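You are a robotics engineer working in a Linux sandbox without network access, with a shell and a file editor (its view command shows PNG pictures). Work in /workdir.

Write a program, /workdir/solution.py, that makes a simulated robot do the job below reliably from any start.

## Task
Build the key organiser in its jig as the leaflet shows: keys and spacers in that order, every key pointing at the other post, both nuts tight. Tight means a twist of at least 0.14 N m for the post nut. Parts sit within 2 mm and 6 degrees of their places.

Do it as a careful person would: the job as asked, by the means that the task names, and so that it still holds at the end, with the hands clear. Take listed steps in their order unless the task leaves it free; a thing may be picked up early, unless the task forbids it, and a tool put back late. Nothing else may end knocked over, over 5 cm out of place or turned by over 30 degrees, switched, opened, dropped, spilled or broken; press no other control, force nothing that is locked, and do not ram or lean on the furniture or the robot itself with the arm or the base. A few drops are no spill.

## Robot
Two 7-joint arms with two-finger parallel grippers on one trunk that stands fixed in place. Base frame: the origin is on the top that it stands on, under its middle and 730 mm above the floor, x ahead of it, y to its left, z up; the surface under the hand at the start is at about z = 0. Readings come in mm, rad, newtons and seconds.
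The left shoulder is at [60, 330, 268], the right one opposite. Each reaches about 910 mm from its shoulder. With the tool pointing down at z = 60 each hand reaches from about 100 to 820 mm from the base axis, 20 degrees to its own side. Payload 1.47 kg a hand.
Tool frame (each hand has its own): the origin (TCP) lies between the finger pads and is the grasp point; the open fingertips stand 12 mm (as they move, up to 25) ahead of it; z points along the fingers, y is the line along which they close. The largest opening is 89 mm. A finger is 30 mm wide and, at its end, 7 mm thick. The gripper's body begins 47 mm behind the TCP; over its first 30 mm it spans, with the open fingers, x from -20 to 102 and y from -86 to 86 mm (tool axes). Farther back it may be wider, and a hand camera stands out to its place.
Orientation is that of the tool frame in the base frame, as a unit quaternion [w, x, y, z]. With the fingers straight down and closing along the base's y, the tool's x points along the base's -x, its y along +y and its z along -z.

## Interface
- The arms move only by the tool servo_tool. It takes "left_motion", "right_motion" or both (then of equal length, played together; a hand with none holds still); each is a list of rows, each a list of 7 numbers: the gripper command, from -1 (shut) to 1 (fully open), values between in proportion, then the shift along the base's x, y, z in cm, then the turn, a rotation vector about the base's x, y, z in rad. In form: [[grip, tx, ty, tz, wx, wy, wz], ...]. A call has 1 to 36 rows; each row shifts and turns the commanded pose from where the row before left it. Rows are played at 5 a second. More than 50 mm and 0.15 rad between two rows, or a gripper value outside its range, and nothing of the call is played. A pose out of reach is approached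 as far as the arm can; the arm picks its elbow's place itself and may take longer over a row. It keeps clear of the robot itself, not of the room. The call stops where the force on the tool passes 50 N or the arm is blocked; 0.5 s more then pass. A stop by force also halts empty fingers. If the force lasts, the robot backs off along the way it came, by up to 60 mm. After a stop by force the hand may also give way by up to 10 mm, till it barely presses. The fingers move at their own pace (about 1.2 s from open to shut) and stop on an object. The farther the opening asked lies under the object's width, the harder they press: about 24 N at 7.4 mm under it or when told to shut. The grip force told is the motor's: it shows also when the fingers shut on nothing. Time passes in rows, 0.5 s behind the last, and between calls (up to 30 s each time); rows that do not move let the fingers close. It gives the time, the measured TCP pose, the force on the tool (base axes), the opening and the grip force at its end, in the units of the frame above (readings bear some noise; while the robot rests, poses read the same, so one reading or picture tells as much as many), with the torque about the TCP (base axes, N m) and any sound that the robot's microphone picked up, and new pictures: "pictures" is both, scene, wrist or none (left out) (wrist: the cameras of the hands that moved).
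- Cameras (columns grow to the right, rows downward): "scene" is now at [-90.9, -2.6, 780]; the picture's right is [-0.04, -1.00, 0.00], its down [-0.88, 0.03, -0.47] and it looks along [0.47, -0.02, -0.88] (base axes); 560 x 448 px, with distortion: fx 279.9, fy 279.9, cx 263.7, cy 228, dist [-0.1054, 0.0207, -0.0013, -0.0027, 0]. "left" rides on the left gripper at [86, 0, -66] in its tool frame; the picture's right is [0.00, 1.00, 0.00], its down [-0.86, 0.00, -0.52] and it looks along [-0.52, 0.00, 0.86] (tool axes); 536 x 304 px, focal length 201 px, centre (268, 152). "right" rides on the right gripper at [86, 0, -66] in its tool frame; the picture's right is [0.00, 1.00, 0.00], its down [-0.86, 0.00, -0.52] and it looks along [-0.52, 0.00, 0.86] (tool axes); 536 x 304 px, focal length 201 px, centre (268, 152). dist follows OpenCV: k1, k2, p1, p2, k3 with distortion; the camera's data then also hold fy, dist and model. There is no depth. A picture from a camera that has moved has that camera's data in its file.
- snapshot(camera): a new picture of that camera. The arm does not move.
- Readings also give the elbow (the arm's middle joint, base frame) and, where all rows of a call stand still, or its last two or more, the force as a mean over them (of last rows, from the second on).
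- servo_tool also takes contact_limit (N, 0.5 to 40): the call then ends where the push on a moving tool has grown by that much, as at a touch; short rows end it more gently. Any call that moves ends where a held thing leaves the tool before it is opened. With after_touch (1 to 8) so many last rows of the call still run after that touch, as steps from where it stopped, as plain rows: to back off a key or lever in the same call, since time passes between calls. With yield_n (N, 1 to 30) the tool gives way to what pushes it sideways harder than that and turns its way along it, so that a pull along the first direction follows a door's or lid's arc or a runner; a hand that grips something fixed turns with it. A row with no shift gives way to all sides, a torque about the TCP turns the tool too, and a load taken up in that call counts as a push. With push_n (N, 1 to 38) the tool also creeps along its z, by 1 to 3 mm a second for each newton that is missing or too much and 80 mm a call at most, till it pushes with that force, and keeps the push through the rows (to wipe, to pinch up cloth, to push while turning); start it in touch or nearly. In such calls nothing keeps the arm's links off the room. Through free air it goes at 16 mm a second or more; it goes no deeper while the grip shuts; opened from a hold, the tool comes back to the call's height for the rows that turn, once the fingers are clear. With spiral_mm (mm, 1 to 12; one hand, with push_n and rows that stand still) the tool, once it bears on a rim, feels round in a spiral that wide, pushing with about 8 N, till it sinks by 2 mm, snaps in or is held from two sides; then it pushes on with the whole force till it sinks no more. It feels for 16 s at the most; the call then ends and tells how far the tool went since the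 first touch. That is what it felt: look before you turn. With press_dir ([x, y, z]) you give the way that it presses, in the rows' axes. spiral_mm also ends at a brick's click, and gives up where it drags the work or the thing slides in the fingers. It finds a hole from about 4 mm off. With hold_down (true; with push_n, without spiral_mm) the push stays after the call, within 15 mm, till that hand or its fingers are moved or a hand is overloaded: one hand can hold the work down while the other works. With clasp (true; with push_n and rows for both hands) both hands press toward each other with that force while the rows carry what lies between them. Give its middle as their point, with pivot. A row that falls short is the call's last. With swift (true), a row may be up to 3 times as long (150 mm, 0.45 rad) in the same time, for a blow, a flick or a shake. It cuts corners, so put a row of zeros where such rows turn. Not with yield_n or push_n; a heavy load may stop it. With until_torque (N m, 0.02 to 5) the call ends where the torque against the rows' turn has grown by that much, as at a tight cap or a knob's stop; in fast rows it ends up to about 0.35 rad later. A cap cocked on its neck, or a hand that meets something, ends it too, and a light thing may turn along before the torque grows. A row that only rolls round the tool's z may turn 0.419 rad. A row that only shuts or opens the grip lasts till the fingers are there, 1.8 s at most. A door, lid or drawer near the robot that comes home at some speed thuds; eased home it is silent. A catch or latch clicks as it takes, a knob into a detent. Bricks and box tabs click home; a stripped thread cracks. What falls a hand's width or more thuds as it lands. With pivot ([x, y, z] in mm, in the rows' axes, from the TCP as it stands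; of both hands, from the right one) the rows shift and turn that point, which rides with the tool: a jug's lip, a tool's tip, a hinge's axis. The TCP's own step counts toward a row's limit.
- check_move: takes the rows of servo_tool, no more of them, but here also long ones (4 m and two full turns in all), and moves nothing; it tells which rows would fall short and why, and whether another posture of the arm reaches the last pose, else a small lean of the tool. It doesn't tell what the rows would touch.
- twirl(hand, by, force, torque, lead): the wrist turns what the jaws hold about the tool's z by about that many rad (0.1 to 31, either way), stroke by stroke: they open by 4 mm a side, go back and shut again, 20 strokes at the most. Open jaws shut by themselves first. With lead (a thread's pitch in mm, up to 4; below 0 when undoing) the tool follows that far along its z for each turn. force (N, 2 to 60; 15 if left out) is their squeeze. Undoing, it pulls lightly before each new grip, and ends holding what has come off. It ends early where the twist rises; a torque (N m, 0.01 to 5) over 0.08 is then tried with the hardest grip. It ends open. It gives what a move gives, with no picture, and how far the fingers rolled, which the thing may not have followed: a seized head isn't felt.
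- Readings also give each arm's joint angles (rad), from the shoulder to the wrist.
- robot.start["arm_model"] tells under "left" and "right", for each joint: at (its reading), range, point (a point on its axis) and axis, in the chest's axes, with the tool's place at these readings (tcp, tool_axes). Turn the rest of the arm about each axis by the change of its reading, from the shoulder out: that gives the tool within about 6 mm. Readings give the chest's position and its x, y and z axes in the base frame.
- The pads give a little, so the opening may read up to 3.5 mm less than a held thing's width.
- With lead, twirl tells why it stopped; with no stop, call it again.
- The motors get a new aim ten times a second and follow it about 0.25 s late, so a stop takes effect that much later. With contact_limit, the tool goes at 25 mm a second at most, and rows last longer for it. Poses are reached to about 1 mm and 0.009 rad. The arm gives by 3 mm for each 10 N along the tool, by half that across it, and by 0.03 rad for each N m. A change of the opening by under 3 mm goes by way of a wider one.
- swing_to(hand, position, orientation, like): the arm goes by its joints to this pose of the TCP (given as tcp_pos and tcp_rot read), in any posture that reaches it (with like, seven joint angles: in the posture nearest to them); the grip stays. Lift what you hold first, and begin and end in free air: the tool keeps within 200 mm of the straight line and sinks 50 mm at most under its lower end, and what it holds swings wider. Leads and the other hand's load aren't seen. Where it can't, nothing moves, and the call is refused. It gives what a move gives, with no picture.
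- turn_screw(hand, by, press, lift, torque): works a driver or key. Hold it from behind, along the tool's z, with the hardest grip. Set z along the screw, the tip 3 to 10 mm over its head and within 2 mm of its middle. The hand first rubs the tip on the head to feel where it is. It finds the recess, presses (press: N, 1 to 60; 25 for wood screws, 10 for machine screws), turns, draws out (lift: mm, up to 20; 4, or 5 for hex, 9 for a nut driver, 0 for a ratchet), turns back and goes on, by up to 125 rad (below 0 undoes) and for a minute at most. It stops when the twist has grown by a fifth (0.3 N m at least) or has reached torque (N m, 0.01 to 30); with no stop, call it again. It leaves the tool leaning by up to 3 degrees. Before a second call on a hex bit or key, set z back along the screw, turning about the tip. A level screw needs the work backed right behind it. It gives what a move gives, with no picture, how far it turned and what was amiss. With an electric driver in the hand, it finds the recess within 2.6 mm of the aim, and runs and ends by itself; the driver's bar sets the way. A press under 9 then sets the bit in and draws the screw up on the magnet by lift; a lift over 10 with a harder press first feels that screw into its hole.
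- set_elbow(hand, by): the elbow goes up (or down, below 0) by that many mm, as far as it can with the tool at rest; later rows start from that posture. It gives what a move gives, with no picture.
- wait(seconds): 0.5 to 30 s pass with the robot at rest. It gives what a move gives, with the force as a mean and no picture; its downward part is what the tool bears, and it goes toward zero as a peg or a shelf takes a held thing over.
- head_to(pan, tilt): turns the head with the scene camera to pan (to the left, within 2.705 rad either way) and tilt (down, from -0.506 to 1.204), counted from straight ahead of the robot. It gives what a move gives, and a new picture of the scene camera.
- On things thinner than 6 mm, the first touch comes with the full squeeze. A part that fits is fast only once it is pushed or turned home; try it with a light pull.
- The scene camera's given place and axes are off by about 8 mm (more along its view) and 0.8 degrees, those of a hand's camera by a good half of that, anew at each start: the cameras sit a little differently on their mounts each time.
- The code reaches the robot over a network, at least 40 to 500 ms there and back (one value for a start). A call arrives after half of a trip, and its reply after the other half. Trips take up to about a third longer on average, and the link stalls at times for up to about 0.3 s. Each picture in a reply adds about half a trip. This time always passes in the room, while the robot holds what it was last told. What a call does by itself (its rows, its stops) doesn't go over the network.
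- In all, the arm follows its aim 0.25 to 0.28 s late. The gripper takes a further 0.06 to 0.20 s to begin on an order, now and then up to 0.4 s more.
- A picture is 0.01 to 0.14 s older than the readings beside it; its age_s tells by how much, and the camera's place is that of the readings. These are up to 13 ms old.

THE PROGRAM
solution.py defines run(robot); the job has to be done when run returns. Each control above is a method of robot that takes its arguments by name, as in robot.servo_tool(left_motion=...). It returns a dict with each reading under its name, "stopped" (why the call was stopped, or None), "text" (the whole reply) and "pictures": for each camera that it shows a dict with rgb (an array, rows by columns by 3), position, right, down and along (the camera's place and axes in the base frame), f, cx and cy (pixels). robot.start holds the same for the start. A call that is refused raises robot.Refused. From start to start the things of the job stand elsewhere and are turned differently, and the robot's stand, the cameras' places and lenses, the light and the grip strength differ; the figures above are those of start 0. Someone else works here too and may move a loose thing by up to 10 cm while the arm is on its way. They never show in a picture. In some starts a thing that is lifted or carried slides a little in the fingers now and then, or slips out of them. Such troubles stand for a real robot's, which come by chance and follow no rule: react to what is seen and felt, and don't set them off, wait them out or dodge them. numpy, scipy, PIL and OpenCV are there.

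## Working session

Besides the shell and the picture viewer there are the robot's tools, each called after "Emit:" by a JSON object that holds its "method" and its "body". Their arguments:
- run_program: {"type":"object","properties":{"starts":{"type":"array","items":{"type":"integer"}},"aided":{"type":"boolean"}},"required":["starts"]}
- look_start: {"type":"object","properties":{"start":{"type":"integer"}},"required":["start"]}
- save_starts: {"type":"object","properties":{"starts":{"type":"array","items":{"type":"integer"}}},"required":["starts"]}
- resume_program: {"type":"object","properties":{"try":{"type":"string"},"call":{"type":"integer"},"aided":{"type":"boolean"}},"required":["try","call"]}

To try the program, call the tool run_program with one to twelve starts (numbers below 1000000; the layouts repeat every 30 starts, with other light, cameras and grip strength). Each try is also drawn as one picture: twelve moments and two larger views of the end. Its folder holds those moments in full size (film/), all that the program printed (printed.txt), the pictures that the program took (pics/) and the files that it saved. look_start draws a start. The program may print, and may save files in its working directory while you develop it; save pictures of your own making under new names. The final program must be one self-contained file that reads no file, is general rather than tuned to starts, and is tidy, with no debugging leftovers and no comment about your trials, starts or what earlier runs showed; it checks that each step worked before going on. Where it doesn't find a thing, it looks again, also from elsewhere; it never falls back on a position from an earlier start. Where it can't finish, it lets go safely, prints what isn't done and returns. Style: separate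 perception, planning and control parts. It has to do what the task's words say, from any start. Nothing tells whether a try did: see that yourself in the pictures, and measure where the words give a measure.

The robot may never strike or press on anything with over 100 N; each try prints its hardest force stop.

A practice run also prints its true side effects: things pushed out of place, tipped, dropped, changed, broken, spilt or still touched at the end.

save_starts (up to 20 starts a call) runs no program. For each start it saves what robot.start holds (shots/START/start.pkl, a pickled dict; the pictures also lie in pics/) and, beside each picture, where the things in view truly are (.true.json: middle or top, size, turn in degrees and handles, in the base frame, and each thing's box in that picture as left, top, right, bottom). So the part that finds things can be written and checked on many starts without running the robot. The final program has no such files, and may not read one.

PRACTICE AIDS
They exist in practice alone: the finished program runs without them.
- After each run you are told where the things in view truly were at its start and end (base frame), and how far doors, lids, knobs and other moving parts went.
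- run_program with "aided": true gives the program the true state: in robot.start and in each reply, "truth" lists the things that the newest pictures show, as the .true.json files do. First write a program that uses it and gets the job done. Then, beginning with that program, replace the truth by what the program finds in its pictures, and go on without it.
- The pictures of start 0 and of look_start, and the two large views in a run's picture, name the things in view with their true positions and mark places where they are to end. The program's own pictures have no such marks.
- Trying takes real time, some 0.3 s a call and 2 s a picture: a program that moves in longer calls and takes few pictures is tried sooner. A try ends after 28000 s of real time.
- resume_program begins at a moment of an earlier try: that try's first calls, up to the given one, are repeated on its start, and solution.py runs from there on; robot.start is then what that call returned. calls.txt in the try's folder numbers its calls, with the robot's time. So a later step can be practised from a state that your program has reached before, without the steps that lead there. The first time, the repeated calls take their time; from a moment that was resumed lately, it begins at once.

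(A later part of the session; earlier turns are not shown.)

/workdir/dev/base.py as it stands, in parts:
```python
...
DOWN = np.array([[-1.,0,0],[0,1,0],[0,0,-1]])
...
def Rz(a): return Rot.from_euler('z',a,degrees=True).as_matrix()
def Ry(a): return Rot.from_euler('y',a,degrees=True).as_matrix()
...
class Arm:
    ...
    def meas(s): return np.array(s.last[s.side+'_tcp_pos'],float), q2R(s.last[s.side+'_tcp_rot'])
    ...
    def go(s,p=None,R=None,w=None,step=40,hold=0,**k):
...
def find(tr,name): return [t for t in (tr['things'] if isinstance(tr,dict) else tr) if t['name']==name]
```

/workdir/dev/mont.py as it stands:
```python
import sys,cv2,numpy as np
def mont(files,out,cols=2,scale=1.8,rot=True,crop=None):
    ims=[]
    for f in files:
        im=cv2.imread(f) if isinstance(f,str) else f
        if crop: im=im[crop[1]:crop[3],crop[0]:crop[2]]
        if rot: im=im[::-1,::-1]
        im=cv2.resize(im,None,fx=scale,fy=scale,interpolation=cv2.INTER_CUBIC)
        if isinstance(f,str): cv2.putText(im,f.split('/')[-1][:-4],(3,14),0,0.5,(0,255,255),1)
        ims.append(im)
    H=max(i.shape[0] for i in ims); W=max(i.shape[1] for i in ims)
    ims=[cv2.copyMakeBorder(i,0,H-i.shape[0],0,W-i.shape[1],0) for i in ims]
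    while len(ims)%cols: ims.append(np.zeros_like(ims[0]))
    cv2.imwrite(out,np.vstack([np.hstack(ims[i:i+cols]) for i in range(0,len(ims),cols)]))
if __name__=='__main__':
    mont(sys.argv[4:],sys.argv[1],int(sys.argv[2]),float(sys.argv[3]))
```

View /workdir/view/a.png

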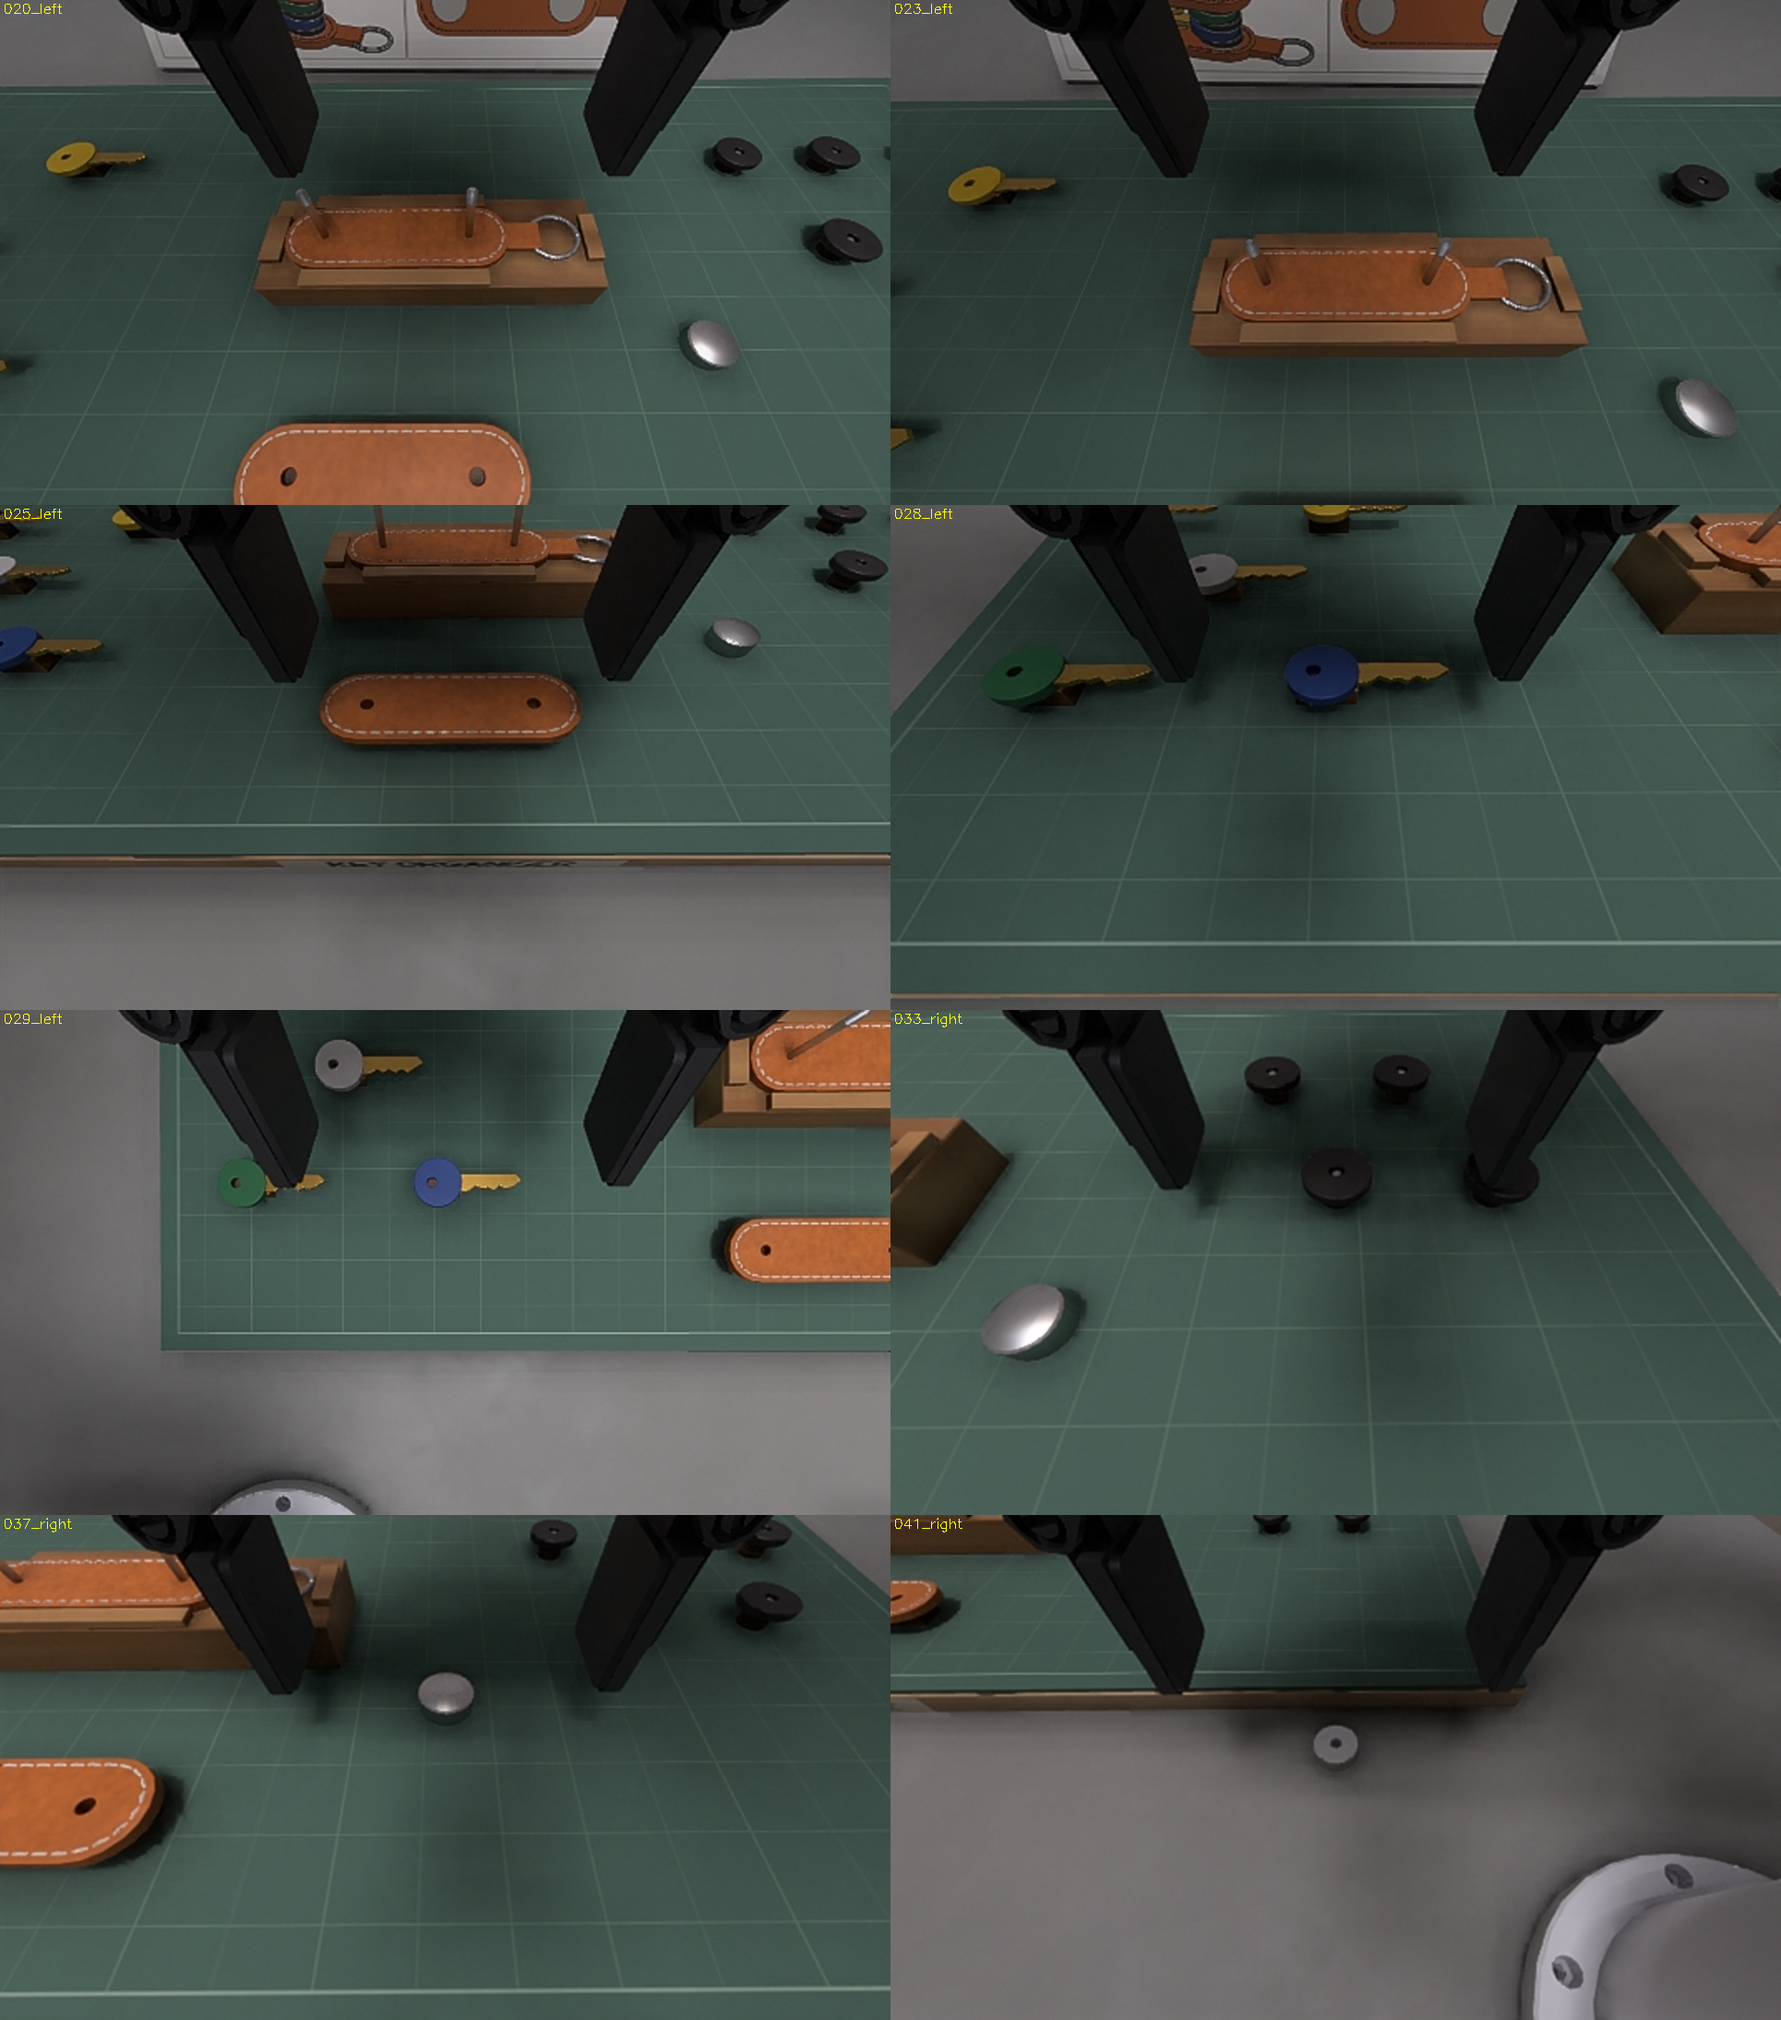

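```bash
cd /workdir; cat > dev/e2.py <<'E'
def st(A,tag=''):
    p,R=A.meas(); r=A.last; s=A.side
    print(tag,'t',r['time'],'p',p,'err',np.round(p-A.p,2),'rot',np.round(Rot.from_matrix(R@A.R.T).as_rotvec(),4),'F',r[s+'_force'],'w',r[s+'_grip_width'],r['stopped'])
def run(robot):
    tr=robot.start['truth']
    L=Arm(robot,'left'); Rr=Arm(robot,'right')
    B=np.array(find(tr,'key organiser work board')[0]['centre'])
    Rr.go([300,-330,300])
    R=Rz(90)@DOWN
    P=np.array([B[0]+80,B[1]+60,70.])
    L.go(P,R); st(L,'arr')
    L.go(); st(L,'hold')
    L.last=robot.wait(seconds=2); st(L,'wait')
    for d in ([.3,0,0],)*4+([-.3,0,0],)*4+([0,.3,0],)*3+([0,-.3,0],)*3+([0,0,.3],)*3+([0,0,-.3],)*3:
        L.go(L.p+d); st(L,str(d))
    for w in (89,60,40,33,25,19,8,0):
        L.go([P[0],P[1],47 if w<70 else 36],w=w,hold=6); st(L,'w%d'%w)
        r=L.go(L.p-[0,0,14],step=1,contact_limit=3); st(L,' touch')
        if w==89: print(r['text'])
        L.last=robot.wait(seconds=1); st(L,' wait')
        L.go(L.p+[0,0,10]); st(L,' up')
    L.go([P[0],P[1],150],w=89)
    r=robot.check_move(right_motion=[[1,-13,3.8,-27,0,0,0]]); print(r)
    r=robot.check_move(right_motion=[[1,-13,3.8,-27,0,0,-1.57]]); print(r['text'])
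    r=robot.check_move(right_motion=[[1,0,0,-10,0,0,-1.57]]); print(r['text'])
    r=robot.check_move(left_motion=[[1,-26,-40,0,0,0,0],[1,0,0,-12,0,0,0]]); print(r['text'])
E
cat dev/base.py dev/e2.py > solution.py
```

```text
(no output)
```

Emit:
{"method": "run_program", "body": {"starts": [0], "aided": true}}

```text
start 0: the program ran to its end; ended at 95 s after 61 calls; force stops 0; side effects: none; picture: runs/005_start0/film.png
truly, at the start (base frame, mm): house key middle [410.0, 328.0, 25.0], turned -90.0 degrees; key spacer middle [410.0, -144.0, 25.0], turned -90.0 degrees; house key middle [290.0, 228.0, 25.0], turned -90.0 degrees; key spacer middle [410.0, -199.0, 25.0], turned -90.0 degrees; house key middle [410.0, 228.0, 25.0], turned -90.0 degrees; key spacer middle [410.0, -254.0, 25.0], turned -90.0 degrees; house key middle [290.0, 328.0, 25.0], turned -90.0 degrees; key spacer middle [350.0, -171.0, 25.0], turned -90.0 degrees; house key middle [350.0, 278.0, 25.0], turned -90.0 degrees; key spacer middle [350.0, -226.0, 25.0], turned -90.0 degrees; organiser cover middle [255.0, 46.0, 25.0], turned -90.0 degrees; post nut middle [301.0, -87.0, 20.0], turned -14.0 degrees; post nut middle [172.0, -214.0, 5.0], turned -161.0 degrees; key organiser leaflet middle [630.0, 54.0, 133.0], turned -91.0 degrees; organiser back middle [345.0, 29.0, 52.0], turned -90.0 degrees; key organiser work board middle [350.0, 46.0, 19.0], turned -90.0 degrees
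truly, at the end (base frame, mm): house key middle [410.0, 328.0, 25.0], turned -90.0 degrees; key spacer middle [410.0, -144.0, 25.0], turned -90.0 degrees; house key middle [290.0, 228.0, 25.0], turned -90.0 degrees; key spacer middle [410.0, -199.0, 25.0], turned -90.0 degrees; house key middle [410.0, 228.0, 25.0], turned -90.0 degrees; key spacer middle [410.0, -254.0, 25.0], turned -90.0 degrees; house key middle [290.0, 328.0, 25.0], turned -90.0 degrees; key spacer middle [350.0, -171.0, 25.0], turned -90.0 degrees; house key middle [350.0, 278.0, 25.0], turned -90.0 degrees; key spacer middle [350.0, -226.0, 25.0], turned -90.0 degrees; organiser cover middle [255.0, 46.0, 25.0], turned -90.0 degrees; post nut middle [301.0, -87.0, 20.0], turned -14.0 degrees; post nut middle [172.0, -214.0, 5.0], turned -161.0 degrees; organiser back middle [345.0, 29.0, 52.0], turned -90.0 degrees; key organiser work board middle [350.0, 46.0, 19.0], turned -90.0 degrees; key organiser leaflet middle [630.0, 54.0, 133.0], turned -91.0 degrees
.0], 'yaw': -90.0, 'tilt': 0, 'foot_top_z': [23.0, 27.0]}, {'name': 'key spacer', 'centre': [410.0, -144.0, 25.0], 'size': [24.0, 23.0, 4.0], 'yaw': -90.0, 'tilt': 0, 'foot_top_z': [23.0, 27.0]}, {'name': 'house key', 'centre': [290.0, 228.0, 25.0], 'size': [55.0, 25.0, 4.0], 'yaw': -90.0, 'tilt': 0, 'foot_top_z': [23.0, 27.0]}, {'name': 'key spacer', 'centre': [410.0, -199.0, 25.0], 'size': [24.0, 23.0, 4.0], 'yaw': -90.0, 'tilt': 0, 'foot_top_z': [23.0, 27.0]}, {'name': 'house key', 'centre': [410.0, 228.0, 25.0], 'size': [55.0, 25.0, 4.0], 'yaw': -90.0, 'tilt': 0, 'foot_top_z': [23.0, 27.0]}, {'name': 'key spacer', 'centre': [410.0, -254.0, 25.0], 'size': [24.0, 23.0, 4.0], 'yaw': -90.0, 'tilt': 0, 'foot_top_z': [23.0, 27.0]}, {'name':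 'house key', 'centre': [290.0, 328.0, 25.0], 'size': [55.0, 25.0, 4.0], 'yaw': -90.0, 'tilt': 0, 'foot_top_z': [23.0, 27.0]}, {'name': 'key spacer', 'centre': [350.0, -171.0, 25.0], 'size': [24.0, 23.0, 4.0], 'yaw': -90.0, 'tilt': 0, 'foot_top_z': [23.0, 27.0]}, {'name': 'house key', 'centre': [350.0, 278.0, 25.0], 'size': [55.0, 25.0, 4.0], 'yaw': -90.0, 'tilt': 0, 'foot_top_z': [23.0, 27.0]}, {'name': 'key spacer', 'centre': [350.0, -226.0, 25.0], 'size': [24.0, 23.0, 4.0], 'yaw': -90.0, 'tilt': 0, 'foot_top_z': [23.0, 27.0]}, {'name': 'organiser cover', 'centre': [255.0, 46.0, 25.0], 'size': [100.0, 32.0, 4.0], 'yaw': -90.0, 'tilt': 0, 'foot_top_z': [23.0, 27.0]}, {'name': 'post nut', 'centre': [301.0, -87.0, 20.0], 'size': [20.0, 19.0, 10.0], 'yaw': -14.0, 'tilt': 0, 'foot_top_z': [15.0, 25.0]}, {'name': 'post nut', 'centre': [172.0, -214.0, 5.0], 'size': [20.0, 19.0, 10.0], 'yaw': -161.0, 'tilt': 180, 'foot_top_z': [0.0, 10.0]}, {'name': 'organiser back', 'centre': [345.0, 29.0, 52.0], 'size': [134.0, 32.0, 35.0], 'yaw': -90.0, 'tilt': 0, 'foot_top_z': [34.0, 69.0]}, {'name': 'key organiser work board', 'centre': [350.0, 46.0, 19.0], 'size': [700.0, 300.0, 38.0], 'yaw': -90.0, 'tilt': 0, 'foot_top_z': [0.0, 39.0]}, {'name': 'key organiser leaflet', 'centre': [630.0, 54.0, 133.0], 'size': [420.0, 193.0, 265.0], 'yaw': -91.0, 'tilt': 0, 'foot_top_z': [0.0, 265.0]}], 'pictures': {}}
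right hand would fall short: row 1 (row 1: the arm would meet the robot's body; short by 89.0 mm and 0.471 rad; no clear posture reaches the last pose from here)
every row is in reach
left hand would fall short: row 1, 2 (row 1: the arm would meet the other arm; short by 28.0 mm and 0.0 rad; no clear posture reaches the last pose from here)
```

```bash
cd /workdir; cat runs/005_start0/printed.txt | cut -c1-700
```

```text
arr t 4.9 p [432.9 106.   70.7] err [2.9 0.  0.7] rot [0.0057 0.0028 0.0028] F [-0.4, 0.0, -1.0] w 88.8 None
hold t 5.9 p [432.6 106.2  70.8] err [2.6 0.2 0.8] rot [ 0.0042  0.0014 -0.0014] F [0.2, -0.8, 0.1] w 88.8 None
wait t 8.7 p [432.7 106.2  70.8] err [2.7 0.2 0.8] rot [ 0.0042  0.0014 -0.0014] F [0.8, -0.6, 0.2] w 88.8 None
[0.3, 0, 0] t 9.8 p [432.7 106.2  70.8] err [2.4 0.2 0.8] rot [ 0.0042  0.0014 -0.0014] F [0.4, -0.3, -0.6] w 88.8 None
[0.3, 0, 0] t 10.8 p [431.5 106.   70.9] err [0.9 0.  0.9] rot [ 0.0042  0.0014 -0.0014] F [0.1, 1.0, -0.1] w 88.8 None
[0.3, 0, 0] t 11.8 p [432.3 107.1  69.7] err [ 1.4  1.1 -0.3] rot [ 0.0042  0.0014 -0.0014] F [-0.5, 0.9, -0.1] w 88.8 None
[0.3, 0, 0] t 12.8 p [432.6 105.9  69.9] err [ 1.4 -0.1 -0.1] rot [ 0.0042  0.0014 -0.0014] F [0.0, 0.3, -0.5] w 88.8 None
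[-0.3, 0, 0] t 13.8 p [431.7 105.9  70.1] err [ 0.8 -0.1  0.1] rot [ 0.0042  0.0014 -0.0014] F [0.4, -0.1, -0.3] w 88.8 None
[-0.3, 0, 0] t 14.8 p [431.6 105.8  70.9] err [ 1.  -0.2  0.9] rot [ 0.0042  0.0014 -0.0014] F [0.0, 0.2, 0.3] w 88.8 None
[-0.3, 0, 0] t 15.8 p [430.6 106.4  71.4] err [0.3 0.4 1.4] rot [ 0.0042  0.0014 -0.0014] F [0.1, 0.5, -0.7] w 88.8 None
[-0.3, 0, 0] t 16.8 p [431.  106.3  71.1] err [1.  0.3 1.1] rot [ 0.0042  0.0014 -0.0014] F [-0.6, -0.7, -1.5] w 88.8 None
[0, 0.3, 0] t 17.9 p [431.  106.3  71.1] err [1.  0.  1.1] rot [ 0.0042  0.0014 -0.0014] F [0.8, -1.1, 0.0] w 88.8 None
[0, 0.3, 0] t 18.9 p [431.  106.3  71.1] err [ 1.  -0.3  1.1] rot [ 0.0042  0.0014 -0.0014] F [0.7, 0.4, 0.6] w 88.8 None
[0, 0.3, 0] t 19.9 p [431.2 107.2  71.1] err [1.2 0.3 1.1] rot [ 0.0042  0.0014 -0.0014] F [0.0, 0.4, 0.9] w 88.8 None
[0, -0.3, 0] t 20.9 p [431.2 105.6  71. ] err [ 1.2 -1.   1. ] rot [ 0.0042  0.0014 -0.0014] F [0.2, -0.7, -0.3] w 88.8 None
[0, -0.3, 0] t 22.0 p [431.2 105.7  70.9] err [ 1.2 -0.6  0.9] rot [ 0.0042  0.0014 -0.0014] F [0.0, -1.3, -0.2] w 88.8 None
[0, -0.3, 0] t 23.0 p [431.  105.9  69.9] err [ 1.  -0.1 -0.1] rot [ 0.0042  0.0014 -0.0014] F [1.1, 0.9, 0.1] w 88.8 None
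[0, 0, 0.3] t 24.0 p [431.  105.9  71.1] err [ 1.  -0.1  0.8] rot [ 0.0042  0.0014 -0.0014] F [0.2, 0.2, -0.3] w 88.8 None
[0, 0, 0.3] t 25.1 p [430.  106.2  71.7] err [0.  0.2 1.1] rot [ 0.0042  0.0014 -0.0014] F [0.2, -0.2, 0.8] w 88.8 None
[0, 0, 0.3] t 26.1 p [429.9 106.1  71.7] err [-0.1  0.1  0.8] rot [ 0.0042  0.0014 -0.0014] F [0.5, 0.4, 0.4] w 88.8 None
[0, 0, -0.3] t 27.2 p [429.9 106.1  71.7] err [-0.1  0.1  1.1] rot [ 0.0042  0.0014 -0.0014] F [0.1, 0.5, 0.5] w 88.8 None
[0, 0, -0.3] t 28.2 p [429.9 106.1  71.7] err [-0.1  0.1  1.4] rot [ 0.0042  0.0014 -0.0014] F [0.6, 0.5, -0.5] w 88.8 None
[0, 0, -0.3] t 29.2 p [430.  105.9  70.8] err [ 0.  -0.1  0.8] rot [ 0.0042  0.0014 -0.0014] F [-0.9, -0.2, -0.2] w 88.8 None
w89 t 31.4 p [430.3 106.8  37.1] err [0.3 0.8 1.1] rot [ 0.0028 -0.     -0.0014] F [0.0, -0.7, 0.4] w 88.8 None
 touch t 34.6 p [431.  106.6  27.3] err [0. 0. 0.] rot [0. 0. 0.] F [0.1, -0.6, 0.5] w 88.8 stopped in row 12 (left hand): the force on the tool changed by as much as was asked; the commanded pose now lies on the row's line, as far along as the tool got
time: 34.6
left_tcp_pos: [431.0, 106.6, 27.3]
left_tcp_rot: [0.001, -0.707, 0.708, 0.001]
left_force: [0.1, -0.6, 0.5]
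left_ft_torque: [0.01, 0.0, -0.02]
left_grip_width: 88.8
left_finger_force: 0.3
left_joint angles: [1.216, 0.328, -0.644, 2.372, 0.386, 0.538, -1.309]
left_elbow: [137.8, 217.2, 532.8]
right_tcp_pos: [299.3, -330.5, 300.3]
right_tcp_rot: [0.0, 0.0, 1.0, 0.0]
right_force: [0.5, 0.1, -0.6]
right_ft_torque: [0.02, 0.03, 0.01]
right_grip_width: 88.9
right_finger_force: 0.0
right_joint angles: [0.859, -1.037, -0.511, 2.48, -0.436, 1.63, -2.588]
right_elbow: [-70.8, -521.2, 456.3]
left joints allow a turn about the tool's z of: [1.92, -4.887]
chest position: [-0.1, 0.0, 268.0]
chest axes: [[1.0, 0.0, 0.0], [0.0, 1.0, 0.0], [0.0, 0.0, 1.0]]
head pan, tilt: [-0.038, 1.082]
stopped in row 12 (left hand): the force on the tool changed by as much as was asked; the commanded pose now lies on the row's line, as far along as the tool got
 wait t 36.4 p [430.2 106.6  27.2] err [-0.8  0.  -0.1] rot [0. 0. 0.] F [0.0, 0.2, 0.5] w 88.8 None
 up t 37.5 p [429.8 105.9  37. ] err [-1.2 -0.7 -0.3] rot [-0.0014 -0.0014 -0.    ] F [-0.3, -0.1, 0.4] w 88.8 None
w60 t 39.7 p [428.2 106.5  45.9] err [-1.8  0.5 -1.1] rot [0. 0. 0.] F [-0.4, 0.5, -0.6] w 59.8 None
 touch t 43.1 p [429.8 104.9  36.1] err [0. 0. 0.] rot [0. 0. 0.] F [0.4, 0.8, 0.6] w 59.8 stopped in row 13 (left hand): the force on the tool changed by as much as was asked; the commanded pose now lies on the row's line, as far along as the tool got
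 wait t 44.9 p [429.8 106.   36.3] err [0.  1.1 0.2] rot [0. 0. 0.] F [-0.5, 0.6, 0.2] w 59.8 None
 up t 45.9 p [430.8 105.1  45.9] err [ 1.   0.2 -0.2] rot [-0.0014 -0.0014 -0.    ] F [0.3, -0.5, 0.1] w 59.8 None
w40 t 48.1 p [430.6 106.   46.7] err [ 0.6  0.  -0.3] rot [0. 0. 0.] F [-0.5, 0.5, -0.7] w 40.0 None
 touch t 51.0 p [430.2 106.8  39.3] err [0. 0. 0.] rot [0. 0. 0.] F [-0.3, 0.4, 0.6] w 40.0 stopped in row 10 (left hand): the force on the tool changed by as much as was asked; the commanded pose now lies on the row's line, as far along as the tool got
 wait t 52.9 p [430.2 106.8  39.3] err [0. 0. 0.] rot [0. 0. 0.] F [0.1, 0.1, -0.4] w 40.0 None
 up t 53.9 p [430.1 107.8  48.5] err [-0.1  1.  -0.8] rot [0. 0. 0.] F [-0.5, 0.1, 0.1] w 40.0 None
w33 t 56.1 p [429.1 106.5  46.6] err [-0.9  0.5 -0.4] rot [0. 0. 0.] F [0.1, -0.4, 0.2] w 32.9 None
 touch t 58.7 p [429.6 106.4  39.8] err [0. 0. 0.] rot [0. 0. 0.] F [0.8, 0.1, 0.6] w 32.9 stopped in row 9 (left hand): the force on the tool changed by as much as was asked; the commanded pose now lies on the row's line, as far along as the tool got
 wait t 60.5 p [429.6 106.3  39.8] err [ 0.  -0.1  0. ] rot [0. 0. 0.] F [-0.2, 1.0, 0.5] w 32.9 None
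 up t 61.5 p [429.9 106.3  48.7] err [ 0.3 -0.1 -1.1] rot [0. 0. 0.] F [0.1, 0.5, -0.6] w 32.9 None
w25 t 63.7 p [430.1 106.   47. ] err [0.1 0.  0. ] rot [0. 0. 0.] F [-0.3, 0.6, 0.9] w 25.0 None
 touch t 66.3 p [430.3 106.3  40.4] err [0. 0. 0.] rot [0. 0. 0.] F [0.0, -0.4, 0.6] w 25.0 stopped in row 9 (left hand): the force on the tool changed by as much as was asked; the commanded pose now lies on the row's line, as far along as the tool got
 wait t 68.1 p [430.3 106.2  40.4] err [ 0.  -0.1  0. ] rot [0. 0. 0.] F [-0.3, 0.8, -0.5] w 25.0 None
 up t 69.2 p [429.7 105.8  50.5] err [-0.6 -0.5  0.1] rot [0. 0. 0.] F [-0.1, -0.6, -0.2] w 25.0 None
w19 t 71.4 p [429.7 105.6  45.9] err [-0.3 -0.4 -1.1] rot [0. 0. 0.] F [-0.1, -0.3, -1.1] w 18.9 None
 touch t 74.0 p [428.7 104.8  40.3] err [0. 0. 0.] rot [0. 0. 0.] F [-0.8, 0.7, -0.4] w 18.9 stopped in row 9 (left hand): the force on the tool changed by as much as was asked; the commanded pose now lies on the row's line, as far along as the tool got
 wait t 75.8 p [427.8 104.9  40.3] err [-0.9  0.1  0. ] rot [0. 0. 0.] F [-0.5, 0.2, 0.6] w 18.9 None
 up t 76.8 p [428.2 104.8  49.1] err [-0.5  0.  -1.2] rot [0. 0. 0.] F [0.7, 0.5, 0.2] w 18.9 None
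w8 t 79.0 p [429.9 106.3  46. ] err [-0.1  0.3 -1. ] rot [0. 0. 0.] F [-0.5, 0.3, 0.0] w 7.7 None
 touch t 81.5 p [430.9 105.7  40.1] err [0. 0. 0.] rot [0. 0. 0.] F [0.6, -0.5, -0.3] w 7.7 stopped in row 8 (left hand): the force on the tool changed by as much as was asked; the commanded pose now lies on the row's line, as far along as the tool got
 wait t 83.4 p [430.9 105.8  40.1] err [0.  0.1 0. ] rot [0. 0. 0.] F [0.3, 0.2, -0.3] w 7.7 None
 up t 84.4 p [430.8 106.4  49.5] err [-0.1  0.7 -0.6] rot [0. 0. 0.] F [0.3, 1.1, 0.3] w 7.7 None
w0 t 86.7 p [430.1 106.3  46.5] err [ 0.1  0.3 -0.5] rot [0. 0. 0.] F [-0.6, 0.6, -0.4] w 0.0 None
 touch t 89.6 p [429.6 105.6  39.4] err [0. 0. 0.] rot [0. 0. 0.] F [0.6, 0.3, 1.0] w 0.0 stopped in row 10 (left hand): the force on the tool changed by as much as was asked; the commanded pose now lies on the row's line, as far along as the tool got
 wait t 91.4 p [429.7 105.6  39.4] err [0.1 0.  0. ] rot [0. 0. 0.] F [0.4, 0.7, -0.2] w 0.0 None
 up t 92.6 p [429.1 106.6  49.7] err [-0.5  1.   0.3] rot [0. 0. 0.] F [0.1, -0.1, 0.0] w 0.0 None
{'stopped': None, 'text': "right hand would fall short: row 1 (row 1: the arm would meet the robot's body; short by 180.0 mm and 0.0 rad; no clear posture reaches the last pose from here; it does with the tool turned by [-0.367, 0.367, 0.0] rad about the base axes)", 'right hand would fall short': "row 1 (row 1: the arm would meet the robot's body; short by 180.0 mm and 0.0 rad; no clear posture reaches the last pose from here; it does with the tool turned by [-0.367, 0.367, 0.0] rad about the base axes)", 'truth': [{'name': 'house key', 'centre': [410.0, 328.0, 25.0], 'size': [55.0, 25.0, 4.0], 'yaw': -90.0, 'tilt': 0, 'foot_top_z': [23.0, 27.0]}, {'name': 'key spacer', 'centre': [410.0, -1
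right hand would fall short: row 1 (row 1: the arm would meet the robot's body; short by 89.0 mm and 0.471 rad; no clear posture reaches the last pose from here)
every row is in reach
left hand would fall short: row 1, 2 (row 1: the arm would meet the other arm; short by 28.0 mm and 0.0 rad; no clear posture reaches the last pose from here)
```

```bash
cd /workdir; cat > dev/e3.py <<'E'
LOG=[]
def st(A,tag='',pr=True):
    p,R=A.meas(); r=A.last; s=A.side
    LOG.append(dict(tag=tag,p=p,cmd=A.p.copy(),R=R,Rc=A.R.copy(),q=r[s+'_joint angles'],el=r[s+'_elbow']))
def run(robot):
    L=Arm(robot,'left'); Rr=Arm(robot,'right')
    B=np.array([350,46,15.])
    Rr.go([300,-330,300])
    R=Rz(90)@DOWN
    P=np.array([B[0]-5,B[1]+33,110.])
    L.go(P,R,w=40); st(L,'arr')
    for i in range(30):
        L.go(L.p+[0,0,-.2]); st(L,'z')
    for i in range(30):
        L.go(L.p+[.2,0,0]); st(L,'x')
    for d in ([0,0,10],[0,0,3],[5,5,5],[0,0,30]):
        for i in range(5):
            L.go(P+d); st(L,'away')
            L.go(P); st(L,'back%s'%d)
    for i in range(5):
        L.go(P+[0,0,10]); st(L,'away')
        L.go(P,step=1); st(L,'slow')
    for i in range(5):
        L.go(P+[0,0,10]); st(L,'away')
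        L.go(P,hold=5); st(L,'held')
    pickle.dump(LOG,open('log.pkl','wb'))
    pics=[]
    def shot(A,p,R):
        r=A.go(p,R,w=89,hold=2,pictures='wrist'); d=dict(r['pictures'][A.side]); d['tcp']=A.meas(); d['side']=A.side; pics.append(d)
        if r['stopped']: print(r['stopped'])
    J=np.array([B[0]-5,B[1],0])
    for yaw in (0,45,90,135,180,270):
        Rm=Rz(yaw)@DOWN
        if yaw==270: L.go(J+[0,0,120],Rz(225)@DOWN)
        for off in ([0,0,100],[25,15,90],[-10,-25,135]):
            shot(L,J+Rz(yaw)@np.array(off),Rm)
    L.go(J+[0,0,130],Rz(135)@DOWN); L.go(J+[0,0,130],Rz(0)@DOWN)
    shot(L,J+[75,0,110],Ry(31)@DOWN)
    shot(L,J+[-20,0,100],Ry(-25)@DOWN)
    shot(L,J+[-60,0,70],Ry(-25)@DOWN)
    L.go(J+[0,0,130],DOWN)
    K=B+[-60,190,0]
    shot(L,K+[0,0,60],DOWN)
    shot(L,K+[60,0,45],Ry(31)@DOWN)
    shot(L,K+[-10,0,45],Ry(-25)@DOWN)
    shot(L,K+[0,0,60],Rz(90)@DOWN)
    shot(L,K+[0,30,40],Rz(90)@DOWN)
    L.go(K+[0,100,200],DOWN)
    S=B+[0,-217,0]
    Rr.go(S+[0,0,100])
    shot(Rr,S+[60,0,45],Ry(31)@DOWN)
    shot(Rr,S+[-10,0,45],Ry(-25)@DOWN)
    shot(Rr,S+[0,0,60],Rz(-90)@DOWN)
    shot(Rr,S+[0,0,100],DOWN)
    shot(Rr,B+[-115,0,50],Ry(-30)@DOWN)
    pickle.dump(pics,open('pics.pkl','wb'))
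E
cat dev/base.py dev/e3.py > solution.py
```

```text
(no output)
```

Emit:
{"method": "run_program", "body": {"starts": [0]}}

```text
start 0: the program ran to its end; ended at 231 s after 159 calls; force stops 0; side effects: none; picture: runs/006_start0/film.png
truly, at the start (base frame, mm): house key middle [410.0, 328.0, 25.0], turned -90.0 degrees; key spacer middle [410.0, -144.0, 25.0], turned -90.0 degrees; house key middle [290.0, 228.0, 25.0], turned -90.0 degrees; key spacer middle [410.0, -199.0, 25.0], turned -90.0 degrees; house key middle [410.0, 228.0, 25.0], turned -90.0 degrees; key spacer middle [410.0, -254.0, 25.0], turned -90.0 degrees; house key middle [290.0, 328.0, 25.0], turned -90.0 degrees; key spacer middle [350.0, -171.0, 25.0], turned -90.0 degrees; house key middle [350.0, 278.0, 25.0], turned -90.0 degrees; key spacer middle [350.0, -226.0, 25.0], turned -90.0 degrees; organiser cover middle [255.0, 46.0, 25.0], turned -90.0 degrees; post nut middle [301.0, -87.0, 20.0], turned -14.0 degrees; post nut middle [172.0, -214.0, 5.0], turned -161.0 degrees; key organiser leaflet middle [630.0, 54.0, 133.0], turned -91.0 degrees; organiser back middle [345.0, 29.0, 52.0], turned -90.0 degrees; key organiser work board middle [350.0, 46.0, 19.0], turned -90.0 degrees
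truly, at the end (base frame, mm): house key middle [410.0, 328.0, 25.0], turned -90.0 degrees; key spacer middle [410.0, -144.0, 25.0], turned -90.0 degrees; house key middle [290.0, 228.0, 25.0], turned -90.0 degrees; key spacer middle [410.0, -199.0, 25.0], turned -90.0 degrees; house key middle [410.0, 228.0, 25.0], turned -90.0 degrees; key spacer middle [410.0, -254.0, 25.0], turned -90.0 degrees; house key middle [290.0, 328.0, 25.0], turned -90.0 degrees; key spacer middle [350.0, -171.0, 25.0], turned -90.0 degrees; house key middle [350.0, 278.0, 25.0], turned -90.0 degrees; key spacer middle [350.0, -226.0, 25.0], turned -90.0 degrees; organiser cover middle [255.0, 46.0, 25.0], turned -90.0 degrees; post nut middle [301.0, -87.0, 20.0], turned -14.0 degrees; post nut middle [172.0, -214.0, 5.0], turned -161.0 degrees; organiser back middle [345.0, 29.0, 52.0], turned -90.0 degrees; key organiser work board middle [350.0, 46.0, 19.0], turned -90.0 degrees; key organiser leaflet middle [630.0, 54.0, 133.0], turned -91.0 degrees
```

```bash
cd /workdir; python3 - <<'E'
import pickle,numpy as np
L=pickle.load(open('runs/006_start0/log.pkl','rb'))
q0=np.array(L[0]['q'])
for l in L:
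    if l['tag']=='away': continue
    print(l['tag'],np.round(l['p']-l['cmd'],1).tolist(),np.round((np.array(l['q'])-q0)*1000).astype(int).tolist())
E
```

```text
arr [1.5, -0.6, 0.6] [0, 0, 0, 0, 0, 0, 0]
z [1.6, -0.3, 0.8] [0, 0, -2, 0, 0, 0, 0]
z [1.5, -1.5, 0.2] [2, 5, 0, -2, 3, -2, 0]
z [0.5, -0.5, 0.4] [0, 0, 0, 4, 0, -3, 2]
z [0.5, 0.5, -0.6] [-2, 2, -2, 7, 0, -7, 0]
z [0.6, -0.6, -0.1] [0, 3, 0, 5, 1, -7, 0]
z [0.6, -0.4, 0.0] [0, 3, 0, 5, 1, -7, 0]
z [0.6, -0.4, 0.3] [0, 3, 0, 5, 1, -7, 0]
z [0.3, -0.5, 1.5] [0, 0, 2, 4, 0, -3, 2]
z [0.3, -0.5, 1.6] [0, 2, 2, 4, 0, -3, 2]
z [0.5, -0.4, 0.6] [0, 3, 2, 5, 1, -7, 0]
z [0.5, -0.5, 0.8] [0, 3, 2, 5, 1, -7, 0]
z [0.5, -0.5, 1.0] [0, 3, 2, 5, 1, -7, 0]
z [0.5, -0.5, 1.2] [0, 3, 0, 5, 1, -7, 0]
z [0.5, -0.4, 0.4] [0, 7, 0, 5, 3, -10, 0]
z [0.5, -0.7, -0.7] [0, 9, 0, 7, 5, -14, -1]
z [0.4, -0.8, 0.8] [-2, 5, 2, 7, 3, -10, 0]
z [0.4, -0.8, 0.9] [-2, 7, 2, 7, 3, -10, 0]
z [0.4, -0.8, 1.1] [-2, 7, 2, 7, 3, -10, 0]
z [0.4, -0.8, 1.3] [-2, 7, 2, 7, 3, -10, 0]
z [0.4, -0.6, 0.3] [-2, 9, 2, 7, 5, -14, -1]
z [0.5, -0.5, -0.5] [-2, 12, 2, 9, 7, -17, -3]
z [0.5, -0.5, -0.2] [-2, 12, 2, 9, 7, -17, -3]
z [0.4, 0.5, 1.0] [-4, 7, 0, 11, 3, -14, -1]
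z [0.4, -0.6, 0.0] [-2, 12, 2, 9, 7, -17, -3]
z [-0.6, 0.5, 0.4] [-4, 7, 2, 14, 3, -19, 0]
z [-0.5, 0.6, -0.4] [-2, 10, 2, 14, 5, -23, -1]
z [0.2, -0.4, -0.5] [-2, 16, 2, 11, 8, -21, -3]
z [0.2, -0.4, -0.2] [-2, 14, 2, 11, 8, -23, -3]
z [0.3, -0.4, 0.0] [-2, 14, 2, 11, 8, -23, -3]
z [0.3, -0.4, 0.2] [-2, 14, 2, 11, 8, -23, -3]
x [0.1, -0.4, 0.2] [-2, 14, 2, 11, 8, -23, -3]
x [-0.1, -0.4, 0.2] [-2, 14, 2, 11, 8, -23, -3]
x [-0.3, -0.4, 0.2] [-2, 14, 2, 11, 8, -23, -3]
x [-0.5, -0.4, 0.2] [-2, 14, 2, 11, 8, -23, -3]
x [-0.7, -0.4, 0.2] [-2, 14, 2, 11, 8, -23, -3]
x [0.1, -0.6, 0.2] [-2, 17, 2, 7, 10, -23, -7]
x [-0.1, -0.6, 0.3] [-2, 17, 2, 7, 10, -23, -7]
x [0.8, 0.7, 0.1] [-5, 17, -2, 7, 10, -23, -10]
x [0.4, -0.6, 0.2] [-4, 21, 0, 5, 12, -23, -10]
x [0.3, -0.4, 0.2] [-4, 21, 0, 5, 12, -23, -10]
x [0.1, -0.4, 0.2] [-4, 21, 0, 5, 12, -23, -10]
x [-0.1, -0.4, 0.2] [-4, 21, 0, 5, 12, -23, -10]
x [-0.3, -0.4, 0.2] [-4, 21, 0, 5, 12, -23, -10]
x [-0.5, -0.4, 0.2] [-4, 21, 0, 5, 12, -23, -10]
x [-0.7, -0.4, 0.2] [-4, 21, 0, 5, 12, -23, -10]
x [-1.0, 0.7, -1.0] [-5, 21, -2, 9, 12, -26, -12]
x [-0.1, -0.7, 0.1] [-4, 22, 0, 2, 14, -23, -12]
x [-0.4, -0.6, 0.0] [-4, 22, 0, 2, 14, -23, -12]
x [0.7, -0.4, -0.2] [-5, 26, -2, 0, 15, -23, -15]
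x [0.4, -0.4, -0.2] [-5, 26, -2, 0, 15, -23, -15]
x [0.2, -0.5, -0.2] [-5, 26, -2, 0, 15, -23, -15]
x [0.0, -0.5, -0.2] [-5, 26, -2, 0, 15, -23, -15]
x [-0.2, -0.5, -0.2] [-5, 26, -2, 0, 15, -23, -15]
x [-0.4, -0.4, -0.2] [-5, 26, -2, 0, 15, -23, -15]
x [-0.6, 0.6, -0.3] [-7, 24, -2, 2, 14, -23, -17]
x [0.3, 0.4, 0.0] [-7, 26, -3, -2, 15, -23, -19]
x [0.2, 0.3, -0.1] [-7, 28, -3, -2, 15, -23, -21]
x [0.0, 0.2, 0.0] [-7, 28, -3, -2, 15, -23, -21]
x [0.7, 0.1, 0.0] [-7, 29, -3, -3, 17, -23, -22]
x [0.5, 0.2, -0.1] [-7, 29, -3, -3, 17, -23, -22]
back[0, 0, 10] [-0.8, -1.3, -0.3] [-9, 0, 12, 5, 1, -2, 6]
back[0, 0, 10] [0.2, -1.2, -1.6] [-14, 7, 16, 4, 5, -7, 0]
back[0, 0, 10] [0.1, -1.3, 1.1] [-18, -2, 21, 2, 1, 2, 2]
back[0, 0, 10] [-0.4, 0.3, -0.5] [-23, 0, 23, 7, 3, -3, 0]
back[0, 0, 10] [0.9, 1.0, 1.3] [-30, -4, 26, 4, 1, 4, -1]
back[0, 0, 3] [-0.2, 0.8, 1.4] [-30, -7, 30, 7, 0, 4, 0]
back[0, 0, 3] [-0.2, 0.5, 0.6] [-32, -4, 30, 7, 1, 0, -1]
back[0, 0, 3] [0.0, 1.7, 0.5] [-33, -5, 30, 9, 1, 0, -1]
back[0, 0, 3] [-0.2, 0.6, -0.4] [-33, -2, 32, 7, 3, -3, -1]
back[0, 0, 3] [0.0, 0.4, -0.9] [-33, 2, 33, 7, 5, -5, -3]
back[5, 5, 5] [0.2, -0.2, -1.2] [-35, 3, 37, 5, 7, -5, -3]
back[5, 5, 5] [-0.3, 2.0, -1.3] [-40, -2, 37, 12, 3, -5, -3]
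back[5, 5, 5] [-0.1, 0.0, -0.5] [-40, 2, 42, 7, 5, -3, -1]
back[5, 5, 5] [0.1, 0.0, -0.5] [-44, 2, 44, 7, 7, -3, -3]
back[5, 5, 5] [0.9, 0.5, -1.4] [-47, 5, 46, 5, 8, -5, -7]
back[0, 0, 30] [-1.8, -0.6, 0.5] [38, -7, -33, 7, -11, 2, 14]
back[0, 0, 30] [-1.2, -1.9, -0.3] [26, 0, -21, 4, -4, 0, 11]
back[0, 0, 30] [0.0, -2.1, 2.3] [14, -4, -9, -2, -4, 9, 9]
back[0, 0, 30] [0.4, -0.6, 1.2] [0, -4, 0, 2, -2, 4, 4]
back[0, 0, 30] [-1.5, -0.1, -0.3] [-11, -4, 14, 9, 0, -2, 6]
slow [0.6, -1.0, 0.2] [-16, 2, 18, 2, 3, -2, 0]
slow [-0.1, -0.6, -0.6] [-19, 2, 21, 5, 3, -3, 0]
slow [-0.4, 0.0, 0.4] [-25, -2, 26, 7, 1, -2, 2]
slow [0.6, -0.4, -0.4] [-30, 3, 30, 4, 5, -3, -1]
slow [0.6, -1.4, -0.5] [66, 0, -64, 2, -11, -2, 13]
held [0.0, -0.1, -0.8] [61, -4, -61, 7, -13, -3, 13]
held [0.2, 0.5, 0.1] [54, -7, -57, 7, -14, -2, 11]
held [0.3, 0.2, -1.1] [50, -4, -52, 7, -11, -5, 9]
held [0.5, -0.8, 0.0] [47, -2, -47, 4, -9, -2, 9]
held [-1.0, -1.5, -0.1] [45, -4, -40, 5, -9, -2, 14]
```

```bash
cd /workdir; python3 - <<'E'
import pickle,numpy as np,sys
sys.path.insert(0,'dev')
from mont import mont
from base import *
P=pickle.load(open('runs/006_start0/pics.pkl','rb'))
for i,p in enumerate(P):
    t,R=p['tcp']; Rc=np.stack([p['right'],p['down'],p['along']],1)
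    if i%5==0: print(i,p['side'],np.round(R.T@(p['position']-t),2),np.round((R.T@Rc).T.ravel(),4),p['f'],p['age_s'])
crop=lambda i,x0,y0,w=200,h=130: P[i]['rgb'][y0:y0+h,x0:x0+w,::-1]
mont([crop(0,168,110),crop(6,168,110),crop(18,168,90),crop(20,168,60),crop(22,168,90),crop(23,168,90),crop(26,168,90),crop(27,168,90),crop(30,168,80)],'view/a.png',3,3.2)
E
```

```text
0 left [ 86.13  -0.3  -65.73] [-4.000e-04  1.000e+00  5.000e-04 -8.560e-01 -1.000e-04 -5.171e-01
 -5.171e-01 -7.000e-04  8.560e-01] 200.7 0.04
5 left [ 86.5   -0.42 -65.76] [-1.000e-04  1.000e+00 -1.400e-03 -8.572e-01 -7.000e-04 -5.152e-01
 -5.151e-01  1.100e-03  8.572e-01] 200.7 0.051
10 left [ 86.83   0.1  -66.  ] [ 5.000e-04  1.000e+00 -9.000e-04 -8.556e-01 -0.000e+00 -5.177e-01
 -5.175e-01  1.000e-03  8.556e-01] 200.7 0.05
15 left [ 85.99   0.41 -65.66] [ 1.000e-04  1.000e+00  2.400e-03 -8.557e-01  1.200e-03 -5.173e-01
 -5.173e-01 -2.000e-03  8.557e-01] 200.7 0.036
20 left [ 86.45  -0.1  -65.71] [ 1.000e-03  1.000e+00  7.000e-04 -8.574e-01  1.200e-03 -5.147e-01
 -5.147e-01 -1.000e-04  8.574e-01] 200.7 0.052
25 left [ 86.77   0.12 -65.71] [-1.300e-03  1.000e+00 -1.500e-03 -8.561e-01 -1.800e-03 -5.167e-01
 -5.167e-01  8.000e-04  8.561e-01] 200.7 0.024
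30 right [ 85.66   0.1  -67.17] [ 1.600e-03  1.000e+00  1.000e-04 -8.571e-01  1.500e-03 -5.152e-01
 -5.152e-01  6.000e-04  8.571e-01] 200.7 0.026
```

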